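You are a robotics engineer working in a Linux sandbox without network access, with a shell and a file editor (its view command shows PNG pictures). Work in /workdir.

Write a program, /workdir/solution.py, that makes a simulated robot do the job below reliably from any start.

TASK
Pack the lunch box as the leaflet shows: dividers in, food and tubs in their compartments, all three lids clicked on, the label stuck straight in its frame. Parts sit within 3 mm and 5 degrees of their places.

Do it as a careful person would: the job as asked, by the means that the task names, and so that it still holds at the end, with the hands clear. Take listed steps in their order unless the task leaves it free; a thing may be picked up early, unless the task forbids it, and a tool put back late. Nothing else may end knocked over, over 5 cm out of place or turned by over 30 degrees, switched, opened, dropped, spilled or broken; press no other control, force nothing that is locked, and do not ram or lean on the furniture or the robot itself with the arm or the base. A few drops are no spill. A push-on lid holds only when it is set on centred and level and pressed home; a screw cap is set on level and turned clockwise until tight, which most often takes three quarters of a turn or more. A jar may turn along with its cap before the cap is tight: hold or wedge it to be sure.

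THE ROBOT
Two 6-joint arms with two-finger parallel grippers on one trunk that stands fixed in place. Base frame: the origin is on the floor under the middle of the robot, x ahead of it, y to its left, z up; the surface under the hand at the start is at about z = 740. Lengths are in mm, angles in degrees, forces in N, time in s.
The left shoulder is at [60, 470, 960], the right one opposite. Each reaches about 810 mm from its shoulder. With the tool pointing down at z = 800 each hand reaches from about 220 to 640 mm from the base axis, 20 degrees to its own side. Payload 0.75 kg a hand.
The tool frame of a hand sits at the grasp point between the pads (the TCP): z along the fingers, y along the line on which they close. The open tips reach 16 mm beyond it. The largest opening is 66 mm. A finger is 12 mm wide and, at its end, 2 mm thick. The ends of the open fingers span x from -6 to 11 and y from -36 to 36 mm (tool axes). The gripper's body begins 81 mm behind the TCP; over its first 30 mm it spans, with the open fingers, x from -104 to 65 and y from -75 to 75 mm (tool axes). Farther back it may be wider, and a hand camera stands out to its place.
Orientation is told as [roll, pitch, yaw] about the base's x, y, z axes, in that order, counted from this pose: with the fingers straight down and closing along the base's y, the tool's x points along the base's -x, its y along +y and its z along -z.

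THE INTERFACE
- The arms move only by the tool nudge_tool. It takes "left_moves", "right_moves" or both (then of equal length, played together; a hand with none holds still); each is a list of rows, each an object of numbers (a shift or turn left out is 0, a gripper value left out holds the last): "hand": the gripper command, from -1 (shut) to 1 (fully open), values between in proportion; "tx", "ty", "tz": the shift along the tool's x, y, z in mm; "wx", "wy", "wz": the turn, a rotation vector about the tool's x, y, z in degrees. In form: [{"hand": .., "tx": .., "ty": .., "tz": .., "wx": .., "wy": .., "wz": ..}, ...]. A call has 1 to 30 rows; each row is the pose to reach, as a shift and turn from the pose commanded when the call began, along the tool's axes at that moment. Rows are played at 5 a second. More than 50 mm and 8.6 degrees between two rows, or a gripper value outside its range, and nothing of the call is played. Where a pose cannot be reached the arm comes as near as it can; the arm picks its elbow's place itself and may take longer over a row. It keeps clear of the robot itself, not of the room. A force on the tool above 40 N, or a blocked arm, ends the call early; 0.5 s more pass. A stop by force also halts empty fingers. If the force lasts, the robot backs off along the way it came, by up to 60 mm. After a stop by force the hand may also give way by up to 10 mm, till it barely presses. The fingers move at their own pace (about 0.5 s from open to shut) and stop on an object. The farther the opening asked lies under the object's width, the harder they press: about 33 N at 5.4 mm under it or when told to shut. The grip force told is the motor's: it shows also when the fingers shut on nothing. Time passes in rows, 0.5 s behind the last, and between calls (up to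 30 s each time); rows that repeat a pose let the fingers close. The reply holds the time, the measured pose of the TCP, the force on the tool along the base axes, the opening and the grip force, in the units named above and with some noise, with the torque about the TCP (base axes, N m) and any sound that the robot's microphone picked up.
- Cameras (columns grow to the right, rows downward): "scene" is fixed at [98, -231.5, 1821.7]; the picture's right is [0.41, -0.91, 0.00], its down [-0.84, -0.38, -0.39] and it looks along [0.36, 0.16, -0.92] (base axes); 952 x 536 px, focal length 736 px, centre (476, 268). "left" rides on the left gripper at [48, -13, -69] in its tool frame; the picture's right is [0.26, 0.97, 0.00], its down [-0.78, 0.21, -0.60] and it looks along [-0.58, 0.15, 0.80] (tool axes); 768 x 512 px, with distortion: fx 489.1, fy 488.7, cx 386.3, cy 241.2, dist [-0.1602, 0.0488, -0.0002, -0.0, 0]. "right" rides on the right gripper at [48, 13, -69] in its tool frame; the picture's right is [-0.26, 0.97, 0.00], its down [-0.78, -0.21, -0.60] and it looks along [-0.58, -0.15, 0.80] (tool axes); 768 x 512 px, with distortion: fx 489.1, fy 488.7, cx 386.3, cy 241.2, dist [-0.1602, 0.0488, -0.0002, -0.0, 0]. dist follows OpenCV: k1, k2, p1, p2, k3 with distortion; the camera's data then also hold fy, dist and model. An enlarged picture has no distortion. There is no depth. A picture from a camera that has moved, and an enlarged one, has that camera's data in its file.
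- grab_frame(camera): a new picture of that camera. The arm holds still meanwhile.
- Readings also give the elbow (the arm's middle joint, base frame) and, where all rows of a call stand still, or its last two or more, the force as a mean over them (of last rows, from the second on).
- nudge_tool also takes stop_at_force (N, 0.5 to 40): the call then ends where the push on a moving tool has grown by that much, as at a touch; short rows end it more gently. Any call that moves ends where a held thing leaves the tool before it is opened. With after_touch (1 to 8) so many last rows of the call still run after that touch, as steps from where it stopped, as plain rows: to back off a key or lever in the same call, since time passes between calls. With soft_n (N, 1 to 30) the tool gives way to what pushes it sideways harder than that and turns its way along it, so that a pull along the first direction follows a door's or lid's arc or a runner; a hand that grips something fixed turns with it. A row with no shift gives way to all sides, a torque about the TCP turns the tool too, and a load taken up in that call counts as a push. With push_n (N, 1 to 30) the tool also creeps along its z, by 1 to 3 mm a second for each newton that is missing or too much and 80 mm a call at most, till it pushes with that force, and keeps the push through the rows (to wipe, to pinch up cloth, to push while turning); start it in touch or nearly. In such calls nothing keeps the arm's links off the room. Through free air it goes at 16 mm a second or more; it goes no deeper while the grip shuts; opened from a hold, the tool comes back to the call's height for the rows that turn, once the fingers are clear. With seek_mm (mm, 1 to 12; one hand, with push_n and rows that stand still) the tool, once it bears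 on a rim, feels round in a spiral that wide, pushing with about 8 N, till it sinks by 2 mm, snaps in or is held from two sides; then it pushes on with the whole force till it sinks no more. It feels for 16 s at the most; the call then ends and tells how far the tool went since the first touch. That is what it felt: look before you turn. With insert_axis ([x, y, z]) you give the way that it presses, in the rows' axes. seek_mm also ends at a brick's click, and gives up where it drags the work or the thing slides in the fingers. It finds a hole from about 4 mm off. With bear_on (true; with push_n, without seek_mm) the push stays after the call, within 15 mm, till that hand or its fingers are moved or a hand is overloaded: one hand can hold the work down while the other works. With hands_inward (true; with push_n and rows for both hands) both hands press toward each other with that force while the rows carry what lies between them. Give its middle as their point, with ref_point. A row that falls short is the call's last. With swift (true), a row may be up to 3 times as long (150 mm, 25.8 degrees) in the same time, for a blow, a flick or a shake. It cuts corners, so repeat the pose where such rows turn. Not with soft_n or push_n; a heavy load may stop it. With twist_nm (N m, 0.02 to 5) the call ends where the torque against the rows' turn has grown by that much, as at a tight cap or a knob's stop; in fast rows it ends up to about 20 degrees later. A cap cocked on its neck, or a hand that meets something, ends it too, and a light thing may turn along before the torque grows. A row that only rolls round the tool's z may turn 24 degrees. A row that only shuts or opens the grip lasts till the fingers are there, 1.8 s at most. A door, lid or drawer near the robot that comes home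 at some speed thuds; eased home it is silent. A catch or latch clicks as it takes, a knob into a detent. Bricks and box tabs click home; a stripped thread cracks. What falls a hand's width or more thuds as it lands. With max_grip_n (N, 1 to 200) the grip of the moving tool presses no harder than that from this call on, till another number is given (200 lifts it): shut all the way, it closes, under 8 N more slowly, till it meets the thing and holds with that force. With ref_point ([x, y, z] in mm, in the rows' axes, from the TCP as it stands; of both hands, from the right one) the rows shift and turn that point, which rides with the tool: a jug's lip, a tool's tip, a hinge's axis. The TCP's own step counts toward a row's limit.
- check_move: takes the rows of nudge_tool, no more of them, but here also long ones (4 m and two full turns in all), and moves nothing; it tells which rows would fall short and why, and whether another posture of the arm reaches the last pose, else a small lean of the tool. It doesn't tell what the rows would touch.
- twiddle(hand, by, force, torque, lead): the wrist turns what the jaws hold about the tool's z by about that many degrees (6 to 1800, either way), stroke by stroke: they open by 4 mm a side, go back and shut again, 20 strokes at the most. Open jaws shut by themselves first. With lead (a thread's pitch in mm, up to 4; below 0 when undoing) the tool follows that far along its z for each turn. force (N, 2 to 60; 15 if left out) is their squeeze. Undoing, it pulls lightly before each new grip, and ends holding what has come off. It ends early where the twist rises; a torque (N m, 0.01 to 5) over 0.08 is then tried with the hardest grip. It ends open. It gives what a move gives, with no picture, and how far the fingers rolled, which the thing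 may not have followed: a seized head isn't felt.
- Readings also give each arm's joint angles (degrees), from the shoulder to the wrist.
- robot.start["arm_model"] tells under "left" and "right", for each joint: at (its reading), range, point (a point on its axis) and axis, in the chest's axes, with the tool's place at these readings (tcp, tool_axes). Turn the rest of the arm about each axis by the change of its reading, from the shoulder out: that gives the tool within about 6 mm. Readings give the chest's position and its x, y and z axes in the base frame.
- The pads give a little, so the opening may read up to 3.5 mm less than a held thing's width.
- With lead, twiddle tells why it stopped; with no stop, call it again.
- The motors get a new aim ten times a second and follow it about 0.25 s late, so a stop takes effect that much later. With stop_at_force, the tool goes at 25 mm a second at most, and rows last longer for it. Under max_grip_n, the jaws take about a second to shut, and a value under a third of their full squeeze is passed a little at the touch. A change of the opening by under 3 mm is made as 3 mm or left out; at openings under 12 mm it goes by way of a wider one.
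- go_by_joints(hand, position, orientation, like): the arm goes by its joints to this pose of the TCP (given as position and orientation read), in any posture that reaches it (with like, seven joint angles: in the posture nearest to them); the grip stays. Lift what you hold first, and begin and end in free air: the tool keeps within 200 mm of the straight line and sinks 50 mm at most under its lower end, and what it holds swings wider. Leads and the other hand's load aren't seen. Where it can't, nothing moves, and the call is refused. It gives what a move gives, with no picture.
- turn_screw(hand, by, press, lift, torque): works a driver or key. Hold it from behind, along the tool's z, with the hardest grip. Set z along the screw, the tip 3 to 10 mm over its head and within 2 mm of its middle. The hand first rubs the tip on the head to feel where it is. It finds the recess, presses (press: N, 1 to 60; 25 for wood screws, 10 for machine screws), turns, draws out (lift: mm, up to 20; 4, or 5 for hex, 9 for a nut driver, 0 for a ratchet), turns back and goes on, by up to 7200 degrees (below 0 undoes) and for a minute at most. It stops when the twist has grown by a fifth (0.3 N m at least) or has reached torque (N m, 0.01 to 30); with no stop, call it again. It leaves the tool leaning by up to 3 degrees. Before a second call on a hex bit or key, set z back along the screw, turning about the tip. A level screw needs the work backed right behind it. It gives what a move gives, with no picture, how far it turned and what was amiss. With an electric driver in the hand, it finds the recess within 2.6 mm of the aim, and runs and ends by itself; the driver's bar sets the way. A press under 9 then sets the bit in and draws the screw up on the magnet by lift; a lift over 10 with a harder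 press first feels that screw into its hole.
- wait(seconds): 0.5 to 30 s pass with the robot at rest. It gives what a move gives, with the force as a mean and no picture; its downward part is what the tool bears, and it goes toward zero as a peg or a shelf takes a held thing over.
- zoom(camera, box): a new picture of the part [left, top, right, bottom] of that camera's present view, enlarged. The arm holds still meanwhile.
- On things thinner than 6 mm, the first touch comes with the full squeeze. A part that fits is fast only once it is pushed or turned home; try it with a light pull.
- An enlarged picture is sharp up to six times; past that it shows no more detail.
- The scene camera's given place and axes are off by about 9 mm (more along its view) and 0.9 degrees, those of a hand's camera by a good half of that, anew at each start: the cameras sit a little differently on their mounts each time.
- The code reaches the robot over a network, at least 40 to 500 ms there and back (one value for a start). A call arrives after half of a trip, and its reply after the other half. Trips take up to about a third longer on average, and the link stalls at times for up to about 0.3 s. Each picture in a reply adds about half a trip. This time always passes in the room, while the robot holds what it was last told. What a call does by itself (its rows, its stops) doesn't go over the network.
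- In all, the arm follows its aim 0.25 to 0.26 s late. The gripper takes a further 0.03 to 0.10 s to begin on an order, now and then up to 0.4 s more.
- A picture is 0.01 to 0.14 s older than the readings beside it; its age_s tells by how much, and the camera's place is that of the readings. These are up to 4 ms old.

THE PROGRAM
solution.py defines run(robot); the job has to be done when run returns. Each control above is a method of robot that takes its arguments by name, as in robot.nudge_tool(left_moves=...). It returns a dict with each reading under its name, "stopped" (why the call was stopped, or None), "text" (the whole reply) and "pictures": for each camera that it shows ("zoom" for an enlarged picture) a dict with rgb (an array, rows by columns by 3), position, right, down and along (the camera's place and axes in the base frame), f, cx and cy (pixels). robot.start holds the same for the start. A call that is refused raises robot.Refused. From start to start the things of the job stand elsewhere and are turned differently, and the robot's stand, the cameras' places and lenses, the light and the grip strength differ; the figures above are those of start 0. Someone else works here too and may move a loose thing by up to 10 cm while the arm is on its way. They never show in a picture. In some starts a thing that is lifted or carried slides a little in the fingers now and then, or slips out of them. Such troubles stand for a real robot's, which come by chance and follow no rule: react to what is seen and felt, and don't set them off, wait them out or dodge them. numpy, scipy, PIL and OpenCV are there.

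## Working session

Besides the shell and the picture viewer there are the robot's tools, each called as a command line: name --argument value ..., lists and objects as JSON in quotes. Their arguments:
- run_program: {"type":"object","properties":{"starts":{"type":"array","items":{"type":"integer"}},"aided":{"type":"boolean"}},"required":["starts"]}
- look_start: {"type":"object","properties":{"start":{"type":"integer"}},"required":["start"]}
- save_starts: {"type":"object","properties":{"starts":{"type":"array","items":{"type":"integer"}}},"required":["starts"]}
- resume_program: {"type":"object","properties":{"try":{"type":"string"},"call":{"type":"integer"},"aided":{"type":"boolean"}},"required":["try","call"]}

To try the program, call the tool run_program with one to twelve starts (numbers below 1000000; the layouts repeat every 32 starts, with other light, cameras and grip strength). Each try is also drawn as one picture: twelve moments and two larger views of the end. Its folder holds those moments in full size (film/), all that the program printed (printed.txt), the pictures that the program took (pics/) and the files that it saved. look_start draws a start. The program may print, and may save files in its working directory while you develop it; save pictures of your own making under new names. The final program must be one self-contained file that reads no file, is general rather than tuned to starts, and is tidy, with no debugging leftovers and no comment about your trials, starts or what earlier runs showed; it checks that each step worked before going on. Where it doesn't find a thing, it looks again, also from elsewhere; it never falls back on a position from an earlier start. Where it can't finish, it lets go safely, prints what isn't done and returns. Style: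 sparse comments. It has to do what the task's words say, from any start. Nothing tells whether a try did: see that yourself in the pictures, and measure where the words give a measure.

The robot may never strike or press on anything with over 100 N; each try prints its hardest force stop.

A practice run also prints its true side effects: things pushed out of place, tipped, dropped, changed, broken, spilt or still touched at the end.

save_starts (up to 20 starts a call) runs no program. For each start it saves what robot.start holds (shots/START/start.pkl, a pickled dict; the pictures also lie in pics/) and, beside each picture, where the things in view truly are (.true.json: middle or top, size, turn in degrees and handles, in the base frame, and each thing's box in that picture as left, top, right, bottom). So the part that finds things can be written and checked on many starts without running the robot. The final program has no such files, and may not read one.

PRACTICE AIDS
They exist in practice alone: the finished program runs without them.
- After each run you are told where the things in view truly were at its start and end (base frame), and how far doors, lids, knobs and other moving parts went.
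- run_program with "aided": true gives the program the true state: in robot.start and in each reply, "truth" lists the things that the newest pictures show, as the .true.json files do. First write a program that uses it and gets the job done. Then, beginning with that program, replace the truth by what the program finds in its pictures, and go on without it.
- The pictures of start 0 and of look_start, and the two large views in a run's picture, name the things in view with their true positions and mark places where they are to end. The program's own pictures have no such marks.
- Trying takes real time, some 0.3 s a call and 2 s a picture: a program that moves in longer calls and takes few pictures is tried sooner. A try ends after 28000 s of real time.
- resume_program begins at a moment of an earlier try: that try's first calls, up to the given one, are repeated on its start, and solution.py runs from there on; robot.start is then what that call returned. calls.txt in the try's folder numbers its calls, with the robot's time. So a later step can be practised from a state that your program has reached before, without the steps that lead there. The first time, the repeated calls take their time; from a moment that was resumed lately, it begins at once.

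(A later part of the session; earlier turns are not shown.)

```bash
cd /workdir && cat src/40_things.py src/50_plan.py
```

```text
# ---------------------------------------------------------------- things

FLOOR = 4.0
TRAY = np.array([144.0, 84.5, 12.0])
LYING = np.array([6.0, 6.0, 0.01, 0.01, 0.01, 8.0])


def block(xs, ys, zs):
    return np.array(list(itertools.product(xs, ys, zs)), float)


def turned(*rings):
    return np.vstack([circle(radius, z, 48)[0] for radius, z in rings])


def lump(a, b, height, power, upright):
    """A superellipsoid."""
    ring = circle(1, 0, 48)[0]
    ring = ring / (np.abs(ring) ** power).sum(1, keepdims=True) ** (1 / power) * [a, b, 0]
    return np.vstack([ring * (1 - abs(t) ** upright) ** (1 / upright) + UP * (1 + t) * height / 2
                      for t in np.sin(np.linspace(-1.45, 1.45, 13))])


def silhouette(hull, eye, step):
    """The outline of a convex body, seen from a place."""
    middle = hull.mean(0)
    rays = unit(hull - eye)
    sight = unit(rays.mean(0))
    side = unit(np.cross(sight, [0.3, 0.9, 0.1]))
    flat = rays @ np.array([side, np.cross(sight, side)]).T * (norm(middle - eye) / np.maximum(rays @ sight, 0.1))[:, None]
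    order = cv2.convexHull(np.float32(flat), returnPoints=False).ravel()
    order = np.r_[order, order[0]]
    way = np.r_[0, np.cumsum(np.linalg.norm(np.diff(flat[order], axis=0), axis=1))]
    marks = np.arange(step / 2, way[-1], step)
    points = np.column_stack([np.interp(marks, way, hull[order, k]) for k in range(3)])
    along = unit(np.diff(hull[order], axis=0))[np.searchsorted(way, marks) - 1]
    outward = unit(np.cross(along, points - eye))
    outward *= np.sign(((points - middle) * outward).sum(1))[:, None]
    return np.stack([points, outward, np.cross(unit(points - eye), outward)])


class Kind:
    """A convex shape that stands on its origin and is gripped across its y.

    colour: red against the table's brightness, green over red and blue over red, then how far each of these and its
    mottling may stray. channels: the mix of colours in which it
    is brighter than its ground, by at least contrast. marks: edges to use in place of its silhouette. rough: how far
    its true outline strays, in mm. width: the opening that the fingers read on it.
    """

    def __init__(self, name, hull, colour=None, channels=(0, 0, -1), contrast=0.2, marks=None, rough=1.0,
                 round=False, squeeze=200.0, hold=14.0, width=2.0):
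        self.name, self.hull, self.colour, self.channels, self.contrast = name, hull, colour, channels, contrast
        self.marks, self.rough, self.round, self.squeeze, self.hold = marks, rough, round, squeeze, hold
        self.half, self.height = np.ptp(hull[:, :2], axis=0) / 2, hull[:, 2].max()
        self.corner = 0.0 if len(hull) == 8 else self.half[1] * (1.0 if round else 0.6)
        self.level = self.height / 2 if marks is None else marks[0, 0, 2]
        self.boxed, self.width = self, width

    def outline(self, pose, eye):
        """In the thing's own axes."""
        if self.marks is not None:
            return self.marks
        return silhouette(self.hull, pose.inv()(eye), 1.0 + self.half[0] / 60)

    def image(self, rgb, brightness):
        return rgb @ np.float32(self.channels) / np.float32(brightness * self.contrast)

    def traced(self, view, pose):
        """The pose nearby at which the outline lies on the picture's edges, or None."""
        pose, fitting, visible = fit_pose(self, pose, [view], reach=2.5)
        dbg("      traced", self.name, pose.p, "%.1f fit %.2f vis %.2f like %.2f" % (pose.yaw, fitting, visible, self.likeness(view, pose)), truth_of("", pose.p))
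        needed = 0.8 if self is LABEL else 0.3 + 0.3 / self.rough ** 2
        return pose if fitting > needed and visible > 0.2 else None

    def likeness(self, view, pose):
        """How well the colour at a pose suits this kind, from 0 to 1."""
        ring = circle(1, 0, 16)[0] * np.r_[self.half, 0]
        points = pose(np.vstack([ring * part for part in (0.5, 0.6, 0.7)]) + UP * 0.85 * self.height)
        uv = view.project(points[view.shows(points)])
        if self.colour is None or len(uv) < 8:
            return float(self.colour is None)
        colours = np.array([view.sample(view.rgb[..., k], uv) for k in range(3)]) + 3
        r, g, b = np.median(colours, 1)
        mottle = np.divide(*np.percentile(colours.sum(0), (85, 15)))
        miss = np.log(np.array([r / view.brightness, g / r, b / r, mottle]) / (*self.colour[0], 1)) / self.colour[1]
        return float(np.exp(-0.5 * miss @ miss))


class Divider(Kind):
    """Known by its bright top face and its ends."""

    def __init__(self, name, length):
        a = length / 2
        super().__init__(name, block((-a, a), (-1.5, 1.5), (0, 40)), ((0.6, 0.39, 0.23), (0.6, 0.35, 0.6, 9)), (1, -1, 0),
                         0.1, rectangle(a, 1.5, 40, 0.7, 2.5), hold=28)

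    def outline(self, pose, eye):
        sides = silhouette(self.hull, pose.inv()(eye), 1.5)
        return joined([self.marks, sides[:, (np.abs(sides[0, :, 0]) > self.half[0] - 0.01) & (sides[0, :, 2] > 5)]])


class Crumbed(Kind):
    """Known by how vivid it is, which its shadow doesn't change."""

    def image(self, rgb, brightness):
        return vividness(rgb, 2, brightness) / 0.25


class Glazed(Kind):
    """Known by its upper half, since the lower one mirrors the ground."""

    def outline(self, pose, eye):
        return silhouette(self.hull[self.hull[:, 2] > 0.51 * self.height], pose.inv()(eye), 1.5)


class ClearLid(Kind):
    """Its edges are bright or dark by what they mirror, so only their direction counts."""

    def outline(self, pose, eye):
        return joined([self.marks, silhouette(self.hull * 0.965, pose.inv()(eye), 1.5)])

    def traced(self, view, pose):
        down, across = np.gradient(cv2.GaussianBlur(self.image(view.rgb, view.brightness), (0, 0), 1.5))
        lines = np.dstack([down ** 2 - across ** 2, -2 * down * across]) / (down ** 2 + across ** 2 + 0.015)[..., None]
        lines = cv2.GaussianBlur(lines, (0, 0), 1.2) * ~view.hidden[..., None]
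        points, _, along = placed(pose, self.outline(pose, view.pose.p))
        u, v = unit(view.project(points + along) - view.project(points)).T
        steps = np.arange(-12, 12.1, 0.75)
        shifts = block(steps, steps, range(-3, 4))
        met = cv2.remap(lines, np.float32(view.project(points + shifts[:, None])), None, cv2.INTER_LINEAR)
        scores = (met * np.column_stack([u * u - v * v, 2 * u * v])).sum(2).mean(1)
        shift = shifts[scores.argmax()]
        dbg("      traced", shift, "%.2f of %.2f" % (scores.max(), view.shows(points + shift).mean()))
        return pose.shifted(shift * [1, 1, 0]) if scores.max() > 0.48 * max(0.4, view.shows(points + shift).mean()) else None


class Lidded(Kind):
    """A clear lid over the box, known by being cooler in colour than all round it."""

    def __init__(self, name, hull, hold):
        super().__init__(name, hull, rough=1.3, round=True, squeeze=12.0, hold=hold, width=55.2)
        self.level = self.height - 5.5

    def outline(self, pose, eye):
        return silhouette(self.hull[self.hull[:, 2] >= self.height - 11] * [0.96, 0.96, 1], pose.inv()(eye), 1.5)

    def image(self, rgb, brightness):
        return -vividness(rgb, 2, brightness) / 0.05


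class Band(Kind):
    """The label's red band, without its lettering."""

    def image(self, rgb, brightness):
        return cv2.morphologyEx(vividness(rgb, 1, brightness), cv2.MORPH_CLOSE, np.ones((9, 9))).clip(0.15) / 0.25


def vividness(rgb, channel, brightness):
    return (rgb[..., 0] - rgb[..., channel]) / (rgb[..., 0] + rgb[..., channel] + np.float32(0.1 * brightness))


LONG = Divider("long divider", 239)
SHORT = Divider("short divider", 170)
CROQUETTE = Crumbed("croquette", lump(34, 26.2, 28.5, 2.5, 2.8) + [0.6, -1.1, 0], ((1.11, 0.57, 0.19), (0.4, 0.25, 0.6, 2)),
                    rough=3, squeeze=4.0, width=43.2)
RIB = Glazed("rib", lump(31.1, 19.4, 29, 4.7, 3.9) + [0.2, 0.2, 0], ((0.44, 0.53, 0.49), (0.5, 0.4, 0.5, 3)),
             rough=2, squeeze=4.0, width=36.0)
BITE = Crumbed("chicken bite", lump(17.9, 17.9, 27, 2, 2.7), ((0.82, 0.48, 0.21), (0.4, 0.25, 0.6, 2)),
               rough=3, round=True, squeeze=4.0, width=31.8)
ROLL = Kind("rice roll", turned((18.5, 0), (18.5, 22)), ((1.38, 1, 1), (0.3, 0.1, 0.12, 1.5)), (0, 0, 1),
            marks=circle(17.7, 22, 80), round=True, squeeze=4.0, hold=15, width=32.5)
RADISH = Kind("radish tub", turned((22, 0), (25, 30)), ((1.45, 1.05, 0.94), (0.3, 0.1, 0.2, 0.3)), (0, 1, -1), 0.08,
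              circle(24.8, 30, 100), round=True, squeeze=8.0, hold=22, width=47.5)
SAUCE = Kind("sauce tub", RADISH.hull, ((0.64, 0.36, 0.28), (0.5, 0.35, 0.5, 1)), (1, -0.5, -0.5), 0.1,
             RADISH.marks, round=True, squeeze=8.0, hold=22, width=47.5)
TUB_LID = ClearLid("tub lid", turned((29, 0), (29, 11)), ((1.03, 1, 1), (0.25, 0.06, 0.08, 0.2)), (0.33, 0.34, 0.33), 0.03,
                   circle(25.7, 10.5, 100), rough=1.3, round=True, squeeze=12.0, hold=7, width=55.2)
TUB_LID.boxed = Lidded("tub lid", TUB_LID.hull, TUB_LID.hold)
CAPPED_TUB = Lidded("closed tub", turned((22, 0), (29, 24), (29, 35)), 31)
BIG_LID = Kind("big lid", block((-127, 127), (-92.5, 92.5), (0, 12)), None, (0, 0.3, 0.7), 0.12, frame_marks(32.3, 42.3, 12),
               hold=20, width=13.1)
LABEL = Kind("label", block((-25, 25), (-35, 35), (0, 0.2)), ((1.43, 1, 1), (0.35, 0.12, 0.15, 9)), (1, 0, 0),
             marks=rectangle(25, 35, 0, 1.5, 1.5))
BAND = Band("band", block((-25, 25), (-8.55, 8.55), (0, 0.2)), marks=rectangle(25, 8.55, 0, 1, 1))
CLOSED_BOX = Kind("box", block((-127, 127), (-92.5, 92.5), (0, 53.5)), None, BIG_LID.channels, BIG_LID.contrast,
                  frame_marks(32.3, 42.3, 53.5))
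LUNCH_BOX = Kind("box", block((-123, 123), (-88.5, 88.5), (0, 50)), None, (0.33, 0.34, 0.33), 0.12, RIM_LINE)


class Thing:
    """Its place is in the box's axes; so is its seat, once it lies in the box."""

    def __init__(self, kind, x=0.0, y=0.0, z=FLOOR, yaw=0.0):
        self.kind, self.place = kind, standing(x, y, z, yaw)
        self.box = self.seat = self.last = None
        self.tries = self.placings = self.limit = 0

    @property
    def pose(self):
        return self.box.pose * self.seat if self.box else self.seat

    @property
    def slotted(self):
        return bool(self.box) and isinstance(self.kind, Divider)

    @property
    def look(self):
        return self.kind.boxed if self.box else self.kind

    def put(self, pose, box=None):
        self.box, self.seat = box, box.pose.inv() * pose if box else pose

    def lose(self, where=None):
        self.last = self.pose if where is None else Pose(where, (self.pose or self.last).R)
        self.put(None)

    def miss(self):
        """How far it lies from its place, in mm and in degrees."""
        if not self.box or self.slotted:
            return (0, 0) if self.box else (np.inf, np.inf)
        return norm((self.seat.p - self.place.p)[:2]), abs(wrap(self.seat.yaw - self.place.yaw, 180)) * (not self.kind.round)


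def search(view, kind, centre, half, floor, yaw=0.0, turn=90.0, expected=False):
    """Likely poses of a thing that stands within a rectangle of the table, each with a score of at most 1.

    Where the thing is expected, its colour counts for less and nearness to the middle for a little.
    """
    step, found, eye = 1.5, [], view.pose.p
    half = np.broadcast_to(half, 2)
    counts = np.ceil(half / 90).astype(int)
    tile = half / counts
    reach = int(norm(kind.half) / step) + 16
    yaws = [0] if kind.round else yaw + np.linspace(-turn, turn, 2 * int(turn * kind.half.max() / kind.rough / 130) + 3)
    image = kind.image(view.rgb, view.brightness)
    # Squaring a direction makes it the same as its opposite.
    power = 2 if isinstance(kind, ClearLid) else 1
    for index in itertools.product(*map(range, counts)):
        middle = np.r_[centre[:2] - half + (2 * np.array(index) + 1) * tile, floor + kind.level]
        top, seen, grid = view.flat(image, middle[:2], tile + reach * step, middle[2], step)
        seen = np.float32(cv2.erode(seen.view(np.uint8), np.ones((3, 3))))
        if not seen.any():
            continue
        blur = max(0.8, 0.6 * kind.rough)
        slope = np.dstack(np.gradient(cv2.GaussianBlur(top, (0, 0), blur))) @ np.complex64([1, 1j])
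        slope = (slope / (np.abs(slope) + 0.2 / blur)) ** power * seen
        best, best_yaw = np.zeros(top.shape), np.zeros(top.shape)
        for angle in yaws:
            pose = standing(*middle[:2], floor, angle)
            outline = placed(pose, kind.outline(pose, eye))
            points, beside, ahead = (eye + (p - eye) * (middle[2] - eye[2]) / (p[:, 2:] - eye[2])
                                     for p in (outline[0], outline[0] + outline[1], outline[0] + outline[2]))
            outward = np.cross(unit(ahead - points), UP)
            inward = (outward @ [1, 1j, 0] * np.sign(((points - beside) * outward).sum(1))) ** power
            ends = np.abs(outline[1] @ pose.R[:, 0]) > 0.5
            weight = (1 + ends * len(ends) / max(1, ends.sum()) * isinstance(kind, Divider))
            kernel = np.zeros((3, 2 * reach + 1, 2 * reach + 1), np.float32)
            cells = tuple(np.clip(np.round((points - middle)[:, :2] / step).astype(int) + reach, 0, 2 * reach).T)
            for layer, values in zip(kernel, (inward.real, inward.imag, 1)):
                np.add.at(layer, cells, values * weight / weight.sum())
            score = cv2.filter2D(slope.real.copy(), -1, kernel[0]) + cv2.filter2D(slope.imag.copy(), -1, kernel[1])
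            score /= np.sqrt(np.maximum(cv2.filter2D(seen, -1, kernel[2]), 0.2))
            best_yaw[score > best] = angle
            best = np.maximum(best, score)
        best -= 0.05 * expected * (((grid - middle)[..., :2] / tile) ** 2).sum(-1)
        peaks = (best == cv2.dilate(best, np.ones((7, 7)))) & (best > 0.15)
        for i, j in np.argwhere(peaks[reach:-reach, reach:-reach]) + reach:
            pose = standing(*grid[i, j, :2], floor, best_yaw[i, j])
            found.append((best[i, j] * max(0.35 * expected, kind.likeness(view, pose)) ** 0.5, pose))
    return sorted(found, key=lambda entry: -entry[0])


def fit_pose(kind, pose, views, sigma=LYING, reach=5.0, pivot=None):
    """Lays a thing's outline on the pictures; sigma is in the axes of the pivot, or else the thing's own.

    Returns the pose, the share of the outline in sight that lies on an edge, and the share in sight.
    """
    pivot = pivot or pose
    rest = pivot.inv() * pose

    def moved(x):
        return pivot * Pose(x[:3], rot(x[3:6])) * rest

    def grown(outline, x):
        return placed(moved(x), np.stack([outline[0] + x[6] * outline[1], outline[1], outline[2]]))

    scale = max(view.pixels_per_mm(pose.p) for view in views)
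    images = [cv2.GaussianBlur(kind.image(view.rgb, view.brightness), (0, 0), max(0.5, 0.2 * kind.rough * scale))
              for view in views]
    sigma = np.r_[sigma[:3], np.multiply(sigma[3:], 0.001 if kind.round else 1), 0.1 * kind.rough]
    x, least = np.zeros(7), 0.3 / max(1.0, 0.25 * kind.rough * scale)
    for mm in (reach, max(reach / 2, kind.rough), kind.rough, kind.rough):
        outlines = [kind.outline(moved(x), view.pose.p) for view in views]
        parts = [(view, image, least, lambda y, outline=outline: grown(outline, y))
                 for view, image, outline in zip(views, images, outlines)]
        x, _, hits, in_sight = fit_edges(parts, sigma, [max(2.0, round(mm * scale))], x, max(0.6, 0.6 * (kind.rough - 1) * scale))
    dbg('      fit', kind.name, x, hits, in_sight) if globals().get('VERBOSE') else 0
    return moved(x), hits / max(in_sight, 10), in_sight / sum(outline.shape[1] for outline in outlines)


# ---------------------------------------------------------------- room and grasps

PAD = np.array([3.0, 0.0, 11.0])
HAND_BODY = [((-32, 28), (-75, 75), (-105, -81)), ((-45, 40), (-45, 45), (-215, -105)), ((38, 62), (-25, 25), (-84, -60)),
             ((-104, -45), (-24, 24), (-135, -97))]


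def finger(gap, side, depths):
    return np.vstack([block(np.linspace(-1.45 - 0.35 * t, 8.47 + 0.2 * t, 4),
                            side * (gap / 2 + np.array([0.094 * t, 1.5 + 0.44 * min(t, 58)])), [16 - t]) for t in depths])


@functools.lru_cache(64)
def hand_points(gap):
    """Points on the hand's surface, in tool axes."""
    depths = np.r_[0:48:1.5, 48:98:7]
    body = [block(*(np.linspace(a, b, int((b - a) / 25) + 2) for a, b in part)) for part in HAND_BODY]
    return np.vstack([finger(gap, 1, depths), finger(gap, -1, depths)] + body)


def arm_parts(arm, q):
    """The arm as convex bodies."""
    tool, q = arm.forward(q), q + arm.offset
    elbow = arm.shoulder + arm.upper * (rz(arm.sense * q[0]) @ ry(q[1] + arm.crook))[:, 2]
    cube = block(*[(-38, 38)] * 3)
    return ([tool(finger(arm.width, side, np.arange(0, 98, 4))) for side in (1, -1)]
            + [tool(np.vstack([block((-15, 0, 21), side * (arm.width / 2 + np.array([0.08 * (16 - z), 16, 31])), [z])
                               for z in (-30, -55, -81)])) for side in (1, -1)]
            + [tool(block(*part)) for part in HAND_BODY]
            + [np.vstack([elbow + cube, end + cube]) for end in (arm.shoulder, tool([0, 0, -arm.hand]))])


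class Solid:
    """A block that stands on the origin of its pose; corner rounds its upright edges and bevel its level ones."""

    def __init__(self, pose, a, b, height, corner=0.0, bevel=0.0):
        self.pose, self.half = pose * Pose([0, 0, height / 2]), np.array([a, b, height / 2])
        self.corner, self.bevel = corner, bevel

    def distance(self, points):
        d = np.abs((points - self.pose.p) @ self.pose.R) - self.half + [self.corner, self.corner, self.bevel]
        out = np.maximum(d, 0)
        flat = np.hypot(out[..., 0], out[..., 1]) + np.minimum(d[..., :2].max(-1), 0) - self.corner + self.bevel
        return np.hypot(np.maximum(flat, 0), out[..., 2]) + np.minimum(np.maximum(flat, d[..., 2]), 0) - self.bevel

    def corners(self):
        return self.pose(block(*[(-h, h) for h in self.half]))


PLATFORM = Solid(standing(-124, 0, 0), 300, 650, 862)


def solid_of(kind, pose):
    return Solid(pose, *kind.half, kind.height, kind.corner, 11.0 * (kind.rough > 1.5))


def walls(pose, a, b, height, thickness):
    return ([Solid(pose * Pose([s * (a - thickness / 2), 0, 0]), thickness / 2, b, height) for s in (1, -1)]
            + [Solid(pose * Pose([0, s * (b - thickness / 2), 0]), a, thickness / 2, height) for s in (1, -1)])


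def clearance(poses, points, solids, most=30.0):
    """For each pose, how near its points come to any of the solids."""
    cloud = np.array([pose(points) for pose in poses])
    least = np.full(len(poses), most)
    for solid in solids:
        extent = np.abs(solid.pose.R) @ solid.half + most
        low = cloud[..., 2].min(0) < solid.pose.p[2] + extent[2]
        if low.any():
            near = (np.abs(cloud[:, low, :2] - solid.pose.p[:2]) < extent[:2]).all(-1).any(1)
            least[near] = np.minimum(least[near], solid.distance(cloud[near][:, low]).min(1))
    return least


@functools.lru_cache(None)
def grasps(kind):
    """Tool poses in the thing's axes, each as (cost, on taking it, once it hangs in the fingers)."""
    spots, rolls, pitches = [(0, 0, 0, 0), (1.5, 0, 3, 0), (4, 0, 5.5, 0)], [0], range(-40, 41, 10)
    upright = kind in (LONG, SHORT)
    if kind in (TUB_LID, CAPPED_TUB, RADISH, SAUCE):
        spots, pitches = spots[:1 if kind.rough > 1 else 3], [*pitches, -35, 35, -45, 45]
    elif upright:
        spots = [(abs(x) / 25, x, 0, 0) for x in ((0, -40, 40) if kind is LONG else (-24, 24))]
        rolls, pitches = [0, -4, 4, -8, 8, -13, 13, -18, 18, -24, 24, -30, 30], range(-30, 31, 10)
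    elif kind is BIG_LID:
        spots, pitches = [(0, x, 0, 90) for x in (-80, 80)], range(-30, 31, 10)
    elif kind.rough > 1.5:
        rolls, pitches = [0, -12, 12, -20, 20, -23, 23] if kind.round else [0, -6, 6], [*pitches, -5, 5]
    options = []
    for (cost, x, z, yaw), pitch, roll in itertools.product(spots, pitches, rolls):
        if abs(roll) * z > 100:
            continue
        rise = abs(roll) / (5 if upright else 9) + min(abs(pitch) / 14, 2.1) * (kind is TUB_LID)
        taking = standing(x, 0, kind.hold + z + rise, yaw) * Pose(R=rx(roll) @ ry(pitch) @ DOWNWARD) * Pose(-PAD)
        hanging = standing(x, 0, kind.hold) * Pose(R=ry(pitch) @ DOWNWARD) * Pose(-PAD) if upright else taking
        cost += (pitch / 15) ** 2 + abs(pitch) / 20 + abs(roll) * (1 if upright else (1 + z) / 8)
        options.append((cost, taking, hanging))
    return sorted(options, key=lambda entry: entry[0])


def turns(kind, pose):
    return [pose * Pose(R=rz(angle)) for angle in range(0, 360, 15 if kind.round else 180)]


def reach_cost(arm, tool, rise):
    """What speaks against a posture, and its joint angles; None where the tool can't be there and rise from it."""
    span = max(norm(tool.up(z)([0, 0, -arm.hand]) - arm.shoulder) for z in (0, rise))
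    spare = arm.upper + arm.fore - span
    q = arm.joints(tool, None, 4, np.array([8, 1, 8, 8, 8, 8])) if 4 < spare < 385 else None
    if q is None or q[4] < 10:
        return None
    stretch = max(0, 30 - spare) ** 2 / 120 + max(0, 70 - spare) / 25
    return stretch + max(0, 16 - q[4]) / 4 + (q[5] / 140) ** 4 + (q[3] / 60) ** 2, q


def stances(arm, poses, grasp, points, solids, soft):
    """The poses of a thing at which this grasp is possible, as (cost, pose, joint angles)."""
    options = [(pose, reach_cost(arm, pose * grasp, TABLE + 65 - pose.p[2])) for pose in poses]
    options = [(pose, *found) for pose, found in options if found]
    if not options:
        return []
    tools = [pose * grasp for pose, _, _ in options]
    room, far = clearance(tools, points, solids, 8.0), clearance(tools, points, soft, 15.0)
    return [(cost + 0.5 * max(0, 5 - r) ** 2 + (15 - f) / 10, pose, q)
            for (pose, cost, q), r, f in zip(options, room, far) if r > -0.7]


class Plan:
    """One arm takes a thing and sets it down at the pose end. The tool's poses are in the thing's axes."""

    def __init__(self, cost, arm, taking, hanging, end, gap):
        self.cost, self.arm, self.taking, self.hanging, self.end, self.gap = cost, arm, taking, hanging, end, gap


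def grip_width(kind):
    """The opening at which the fingers touch a thing."""
    return 14.0 if kind is BIG_LID else min(2 * kind.half[1], kind.width + 3.5 - (kind.rough > 1.5))


def best_plan(arms, kind, start, end, solids, soft, margins=(7, 4.5), dislike=None):
    """The cheapest way to bring a thing from start to end; margins are the fingers' play on each side as they take it."""
    best, narrow = None, hand_points(min(OPENING, grip_width(kind) + 2))
    near = norm(start.p - end.p) < 15
    for (cost, taking, hanging), arm in itertools.product(grasps(kind), arms):
        if best and cost > best.cost:
            break
        ends = [entry for entry in stances(arm, turns(kind, end), hanging, narrow, solids, soft)
                if not best or cost + entry[0] < best.cost]
        lean = 180 - hanging.tilt
        for extra, margin in enumerate(margins if ends else ()):
            gap = min(OPENING, grip_width(kind) + 2 * margin)
            low = max(0, 3.2 - taking(hand_points(gap))[:, 2].min())
            starts = stances(arm, turns(kind, start), taking, np.vstack([hand_points(gap), narrow]), solids, soft)
            for (a, first, p), (b, last, q) in itertools.product(starts, ends):
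                total = cost + 1.5 * extra + 2 * low ** 2 + a + b + abs(p[5] - q[5]) / 120 * (1 + lean / 8)
                total += (dislike(arm, q) if dislike else 0) + 4 * (near and abs(p[5] - q[5]) > 12)
                if not best or total < best.cost:
                    turn = start.inv() * first
                    total += 3 * (kind in (CROQUETTE, RIB) and abs(wrap(last.yaw - turn.yaw - end.yaw)) > 90)
                    if not best or total < best.cost:
                        best = Plan(total, arm, turn * taking, turn * hanging, last * turn.inv(), gap)
            if starts and not low and min(entry[0] for entry in starts) < 1.5:
                break
    return best
```

```bash
cd /workdir && cat src/60_cell.py
```

```text
# ---------------------------------------------------------------- seeing and moving

# Where to look first: the middle and half size of a part of the table, counted from the box.
ZONES = [((235, 0), (115, 250), (LONG, SHORT)), ((-40, 365), (150, 195), (CROQUETTE, RIB, BITE, ROLL)),
         ((195, 210), (225, 135), (SAUCE, RADISH, TUB_LID)), ((215, 445), (205, 125), (SAUCE, RADISH, TUB_LID)),
         ((85, -295), (200, 120), (LABEL, BIG_LID))]
CARRY = TABLE + 64
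FLOORS = {LONG: 6.0, SHORT: 6.0, CROQUETTE: FLOOR, RIB: FLOOR, BITE: FLOOR, ROLL: FLOOR, LABEL: 75.5}


class Cell:
    """The robot with its calibrated cameras, and what it knows of the things."""

    def __init__(self, robot, things):
        self.robot, self.things = robot, things
        self.right, self.left = self.arms = [Arm(robot, "right"), Arm(robot, "left")]
        self.scene_pose = told_pose(robot.start["pictures"]["scene"])
        self.scene_white = np.ones(3)
        self.wide = self.home = self.tray = None
        self.box = Thing(LUNCH_BOX)
        self.fixtures, self.leaflet = [], []

    def of_kind(self, *kinds):
        return [thing for thing in self.things if thing.kind in kinds]

    def solids(self, *without):
        solids = self.fixtures + [PLATFORM]
        if self.box.kind is CLOSED_BOX:
            solids += [solid_of(CLOSED_BOX, self.box.pose)]
            solids += [Solid(self.box.pose * Pose([x, 0, CLOSED_BOX.height]), 7, 42, 16) for x in (-80, 80)]
        elif self.box.pose:
            solids += walls(self.box.pose, *BOX, 3)
        if self.tray:
            solids += walls(self.tray, *TRAY, 5)
        return solids + [solid_of(thing.kind, thing.pose) for thing in self.things if thing.pose and thing not in without]

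    def route(self, arm, start, end, points, load):
        """A way by the joints that keeps these points of the tool clear of everything."""
        solids = self.solids(load) + [Solid(standing(0, 0, 0), 2000, 2000, TABLE)]
        if self.box.pose:
            solids.append(solid_of(LUNCH_BOX, self.box.pose))
        needed = clearance([arm.forward(start), arm.forward(end)], points, solids, 22.0).min() - 2
        for lift in (0, 1.5, 3, 5, 8, 12, 18, 26):
            path = arm.arc(start, end, lift)
            between = [(p + q) / 2 for p, q in zip([start] + path, path)]
            if clearance([arm.forward(q) for q in path + between], points, solids).min() >= needed:
                break
        return path

    def aloft(self, arm, q, points, level):
        """The posture above q in which these points of the tool clear a level, drawn in as far as that takes."""
        pose = arm.forward(q)
        rise = level - pose(points)[:, 2].min()
        if rise < 3:
            return q
        inward = unit((arm.shoulder - pose.p) * [1, 1, 0])
        for back in range(0, 200, 3):
            high = arm.joints(pose.up(rise).shifted(inward * back), q, 2, 1)
            if high is not None:
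                return high
        raise Failed("the %s hand can't rise" % arm.side)

    def travel(self, arm, goal, load=None, held=None, gap=None, level=CARRY):
        """Rises, goes by the joints and comes down on a pose or posture; held is the load's pose in tool axes."""
        end = arm.joints(goal, None, 1, 1) if isinstance(goal, Pose) else goal
        if end is None:
            raise Failed("the %s hand can't reach its place" % arm.side)
        points = hand_points(round(max(arm.gap, arm.width, gap or 0)))
        if load:
            points = np.vstack([points, held(surface(load.kind))])
        first, last = (self.aloft(arm, q, points, level) for q in (arm.q, end))
        rise, way = arm.line(arm.forward(first), 100), self.route(arm, first, last, points, load)
        far = [q for q in way if norm(arm.forward(q).p - arm.forward(last).p) > 110]
        done = True
        # Rows are relative, so a long way ends well off its aim unless its last part starts from new readings.
        if len(far) > 4 and goal is not end:
            done = arm.track(rise + self.route(arm, first, far[-1], points, load), gap)
            dbg("      way", arm.forward(far[-1]).to(arm.pose))
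            rise, way = [], self.route(arm, arm.q, last, points, load)
        descent = arm.line(arm.forward(end), 90, last) if last is not end else []
        if not (done and arm.track(rise + way + descent, gap)) or norm(arm.pose.p - arm.forward(end).p) > 30:
            raise Mishap("the %s hand was stopped on its way" % arm.side)
        dbg("      came", arm.forward(end).to(arm.pose)) if goal is not end else 0

    def park(self, arm, posture=READY):
        arm.offset = arm.calibrated
        for _ in range(3):
            if np.abs(arm.q - posture).max() < 4:
                return
            try:
                self.travel(arm, posture, level=CARRY + 15)
            except Mishap as mishap:
                dbg("   mishap", mishap)
                continue

    def masked(self, view, own=None):
        for arm in self.arms:
            for part in arm_parts(arm, arm.q)[:4 if arm is own else None]:
                view.hide(part, 5 if own else 4 * view.pixels_per_mm(part[0]))
        if not own:
            dark = cv2.morphologyEx(np.uint8(view.rgb.max(2) < 0.62 * view.brightness), cv2.MORPH_CLOSE, np.ones((11, 11)))
            view.hidden &= cv2.dilate(dark, np.ones((7, 7))) > 0
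        return view

    def covering(self, arm, q):
        """The share of the big lid's frame that the arm would hide from the scene camera."""
        frame, covered = self.wide.project(self.box.pose.up(55)(BIG_LID.marks[0, ::12]), self.scene_pose), set()
        for part in arm_parts(arm, q):
            hull = cv2.convexHull(np.float32(self.wide.project(part, self.scene_pose)))
            covered |= {k for k, uv in enumerate(frame) if cv2.pointPolygonTest(hull, tuple(uv), False) > 0}
        return len(covered) / len(frame)

    def scene(self, centre=None, half=None):
        """The scene camera's view, enlarged round a place if one is given."""
        if centre is not None:
            a, b = np.broadcast_to(half, 2)
            uv = self.wide.project(block((-a, a), (-b, b), (0, 60)) + np.r_[centre[:2], TABLE], self.scene_pose)
            uv = np.clip(uv, 0, self.wide.size)
            if np.ptp(uv, axis=0).min() > 20:
                reply = self.robot.zoom(camera="scene", box=[int(v) for v in np.r_[uv.min(0), uv.max(0)]])
                view = View(reply["pictures"]["zoom"], self.scene_pose, self.scene_white)
                return self.masked(view)
        self.wide = View(self.robot.grab_frame(camera="scene")["pictures"]["scene"], self.scene_pose, self.scene_white)
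        return self.masked(self.wide)

    def glance(self, arm):
        picture = arm.picture()
        return self.masked(View(picture, arm.pose * arm.mount, arm.white), arm)

    def trimmed_glance(self, arm, *covers):
        """A glance, after which the arm's offsets suit its present posture by what it sees of the rim and the dividers."""
        view = self.glance(arm)
        blocked, start = view.hidden.copy(), view.pose
        for points in covers:
            view.hide(points, 10)
        red, grey = (cv2.GaussianBlur(image, (0, 0), 1.0) for image in
                     (vividness(view.rgb, 1, view.brightness) / 0.3, view.grey / (0.08 * view.brightness)))
        marks = [(grey, rim_outline(self.box.pose, start.p))]
        for thing in self.things:
            if thing.slotted:
                edges = silhouette(thing.kind.hull, thing.pose.inv()(start.p), 3.0)
                marks.append((red, placed(thing.pose, edges[:, edges[0, :, 2] > 30])))
            elif thing.box:
                view.hide(thing.pose(thing.kind.hull), 8)
        parts = [(view, image, 0.25, lambda y, outline=outline: placed(start * (arm.forward(arm.q + y) * arm.mount).inv(), outline))
                 for image, outline in marks]
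        sigma = np.array([0.12, 0.1, 0.12, 0.25, 0.25, 0.25])
        x, _, hits, in_sight = fit_edges(parts, sigma, (20, 10, 5, 3), slack=2.0)
        dbg("   trim", arm.pose.to(arm.forward(arm.q + x)), hits, in_sight)
        if hits > max(25, 0.25 * in_sight) and norm(x / sigma) < 7:
            arm.offset = arm.offset + x
        view.pose, view.hidden = arm.pose * arm.mount, blocked
        return view

    def scene_on_box(self, box):
        """Where the scene camera is if the box stands as given, or None."""
        close = self.scene(box.p, 160).ridges(5, box.p, 0.15)
        rim, sigma = placed(box, RIM_LINE), [9, 9, 16, 0.5, 0.5, 0.7]
        close.pose = best_shifts(close, close.grey, rim, 48, 3.0)[0]
        pose, _, hits, in_sight = fit_camera(close, close.grey, rim, 0.01, (12, 6, 3, 2, 2), sigma)
        dbg("   scene", self.scene_pose.to(pose), hits, in_sight)
        return pose if hits > 0.8 * max(in_sight, 200) else None

    def calibrate(self):
        for arm in self.arms:
            self.park(arm, ASIDE)
        for _ in range(4):
            box = find_box(self.scene())
            before = box and self.scene_on_box(box)
            if not before:
                continue
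            self.scene_white = table_tint(self.wide, box)
            self.box.put(box)
            calibration, agreed = Calibration(self.arms, box), True
            for arm in self.arms:
                agreed = calibration.run(arm) and agreed
                self.park(arm, ASIDE)
            dbg("calibration", calibration.x, np.linalg.norm(calibration.errors(calibration.x), axis=1), calibration.apply(calibration.x), [a.play for a in self.arms])
            after = self.scene_on_box(box)
            rim = box(RIM[0])
            if agreed and after and np.abs((before.inv()(rim) - after.inv()(rim))[:, :2]).max() < 1.5:
                self.box.put(calibration.box)
                self.home = calibration.box.p
                self.scene_pose = calibration.box * box.inv() * after
                return
        raise Failed("the cameras couldn't be calibrated on the box")

    def taken(self, kind, pose, by):
        """Whether another thing is known to stand there."""
        others = [thing for thing in self.things
                  if thing.pose and thing is not by and not thing.slotted and abs(thing.pose.p[2] - pose.p[2]) < 15]
        return any(Solid(thing.pose, *thing.kind.half, 100, thing.kind.corner).distance(pose.p + 20 * UP)
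                   < max(10, kind.half[1] / 3) for thing in others)

    def sight(self, view, thing, candidates):
        """The first of a search's candidates that is free and fits the thing's outline, or None."""
        for score, pose in candidates[:8]:
            pose = score > 0.22 and not self.taken(thing.look, pose, thing) and thing.look.traced(view, pose)
            if pose:
                return pose
        return None

    def resight(self, view, thing, reach, turn):
        """Corrects the pose of a thing that stands about where it did. Returns whether it is seen."""
        pose = self.sight(view, thing, search(view, thing.look, thing.pose.p, reach, thing.pose.p[2], thing.pose.yaw, turn, True))
        if pose:
            thing.put(Pose(pose.p, thing.pose.R) if thing.kind.round or not turn else pose, thing.box)
        return bool(pose)

    def resight_box(self, view, reach, turn, enough=0.78):
        """The same for the box, which is known by thin bright lines and more likely than not stands where it did."""
        kind, before = self.box.kind, self.box.pose
        view = view.ridges(5, before.p, 0.15 * (kind is LUNCH_BOX))
        guesses = [before] + [pose for _, pose in search(view, kind, before.p, reach, TABLE, before.yaw, turn)[:3]]
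        fits = [fit_pose(kind, guess, [view], reach=2.5) for guess in guesses]
        pose, fitting, visible = max(fits, key=lambda fit: fit[1] * (fit[2] > 0.2) - norm(fit[0].p - before.p) / (20 * reach))
        dbg("      sight box", pose.p, "%.1f score 1 fit %.2f vis %.2f" % (pose.yaw, fitting, visible), truth_of("cream"))
        if fitting > 0.78 and visible > 0.2:
            self.box.put(standing(*pose.p[:2], TABLE, pose.yaw))
        return fitting > enough and visible > 0.2

    def box_view(self):
        return self.scene(self.box.pose.p, 105 + 35 * np.abs(self.box.pose.R[:2, 0]))

    def track_box(self):
        """A close view of the box; finds it anew if it has been moved."""
        for attempt in range(4):
            view = self.box_view()
            if self.resight_box(view, 12, 4):
                return view
            for arm in self.arms * (attempt == 1):
                self.park(arm, ASIDE)
            self.resight_box(self.scene(self.box.pose.p, 260), 130, 50)
        raise Failed("the box isn't to be found")

    def floor_at(self, p):
        for pose, half in ((self.box.pose, BOX), (self.tray, TRAY)):
            if pose and (np.abs(pose.inv()(p))[:2] < half[:2]).all():
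                return TABLE + FLOOR
        return TABLE

    def seek(self, view, thing, centre, half):
        """Looks for a lost thing in a view. Returns whether it is found."""
        kind = thing.kind
        floor = TABLE + FLOORS.get(kind, 0.0) * (kind in (LONG, SHORT, LABEL))
        pose = self.sight(view, thing, search(view, kind, centre, half, floor, thing.last.yaw if thing.last else -90))
        if not pose:
            return False
        sight = pose(UP * kind.level) - view.pose.p
        pose = pose.shifted(sight * (max(floor, self.floor_at(pose.p)) - floor) / sight[2])
        inside = (np.abs(self.box.pose.inv()(pose.p))[:2] < BOX[:2]).all()
        thing.put(pose, self.box if inside else None)
        return True

    def find(self, thing):
        """Looks round where a thing was last seen and where its kind is laid out, then with the arms elsewhere."""
        areas = [(thing.last.p, np.array([130, 130]))] if thing.last else []
        areas += [(self.home[:2] + shift, np.add(half, 60)) for shift, half, kinds in ZONES if thing.kind in kinds]
        for posture in (READY, ASIDE):
            for arm in self.arms:
                self.park(arm, posture)
            for centre, half in areas:
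                if self.seek(self.scene(centre, half + thing.kind.half[0]), thing, centre, half):
                    return
        raise Failed("the %s isn't to be found" % thing.kind.name)

    def update(self, thing):
        """Makes sure of where a loose thing and its neighbours stand."""
        centre = thing.pose.p
        view = self.scene(centre, 130)
        for other in self.things:
            if other.pose and not other.box and norm((other.pose.p - centre)[:2]) < 110:
                if view.shows(other.pose(other.kind.hull)).mean() > 0.9 and not self.resight(view, other, 6, 4):
                    other.lose()
        for other in self.things:
            if not other.pose:
                self.find(other)

    def survey(self):
        for shift, half, kinds in ZONES:
            centre, half = self.home[:2] + shift, np.array(half, float)
            view = self.scene(centre, half + 25)
            for kind in kinds:
                missing = [thing for thing in self.of_kind(kind) if not thing.pose]
                candidates = missing and search(view, kind, centre, half, TABLE + FLOORS.get(kind, 0.0), -90,
                                                30 if isinstance(kind, Divider) else 90)
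                for thing in missing:
                    thing.put(self.sight(view, thing, candidates))
        self.furnish()

    def furnish(self):
        """Places the tray, the rack, the leaflet and the dispenser by the things that they hold."""
        food = [thing.pose.p[:2] for thing in self.of_kind(CROQUETTE, RIB, BITE, ROLL) if thing.pose]
        if len(food) > 4:
            centre, size, angle = cv2.minAreaRect(np.float32(food))
            self.tray = standing(*centre, TABLE, angle + 90 * (size[0] < size[1]))
        dividers = [thing.pose for thing in self.of_kind(LONG, SHORT) if thing.pose]
        if dividers:
            middle = np.mean([pose.p for pose in dividers], 0)
            self.fixtures.append(Solid(standing(*middle[:2], TABLE, dividers[0].yaw), 72, 50, 17))
            back = max(pose.p[0] for pose in dividers) + 60
            self.leaflet = [Solid(Pose([back, middle[1], TABLE], ry(15)) * Pose([50, 0, 0]), 50, 270, 320)]
        label = self.of_kind(LABEL)[0]
        if label.pose:
            if label.pose.R[0, 1] < 0:
                label.put(label.pose * Pose(R=rz(180)))
            self.fixtures.append(Solid(label.pose * Pose([0, 53, TABLE - label.pose.p[2]]), 59, 55, 75))


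def surface(kind):
    """Points on a thing's surface."""
    if len(kind.hull) > 8:
        return kind.hull[::2]
    return block(*(np.linspace(-h, h, int(h / 8) + 2) for h in kind.half), (0, kind.height))
```

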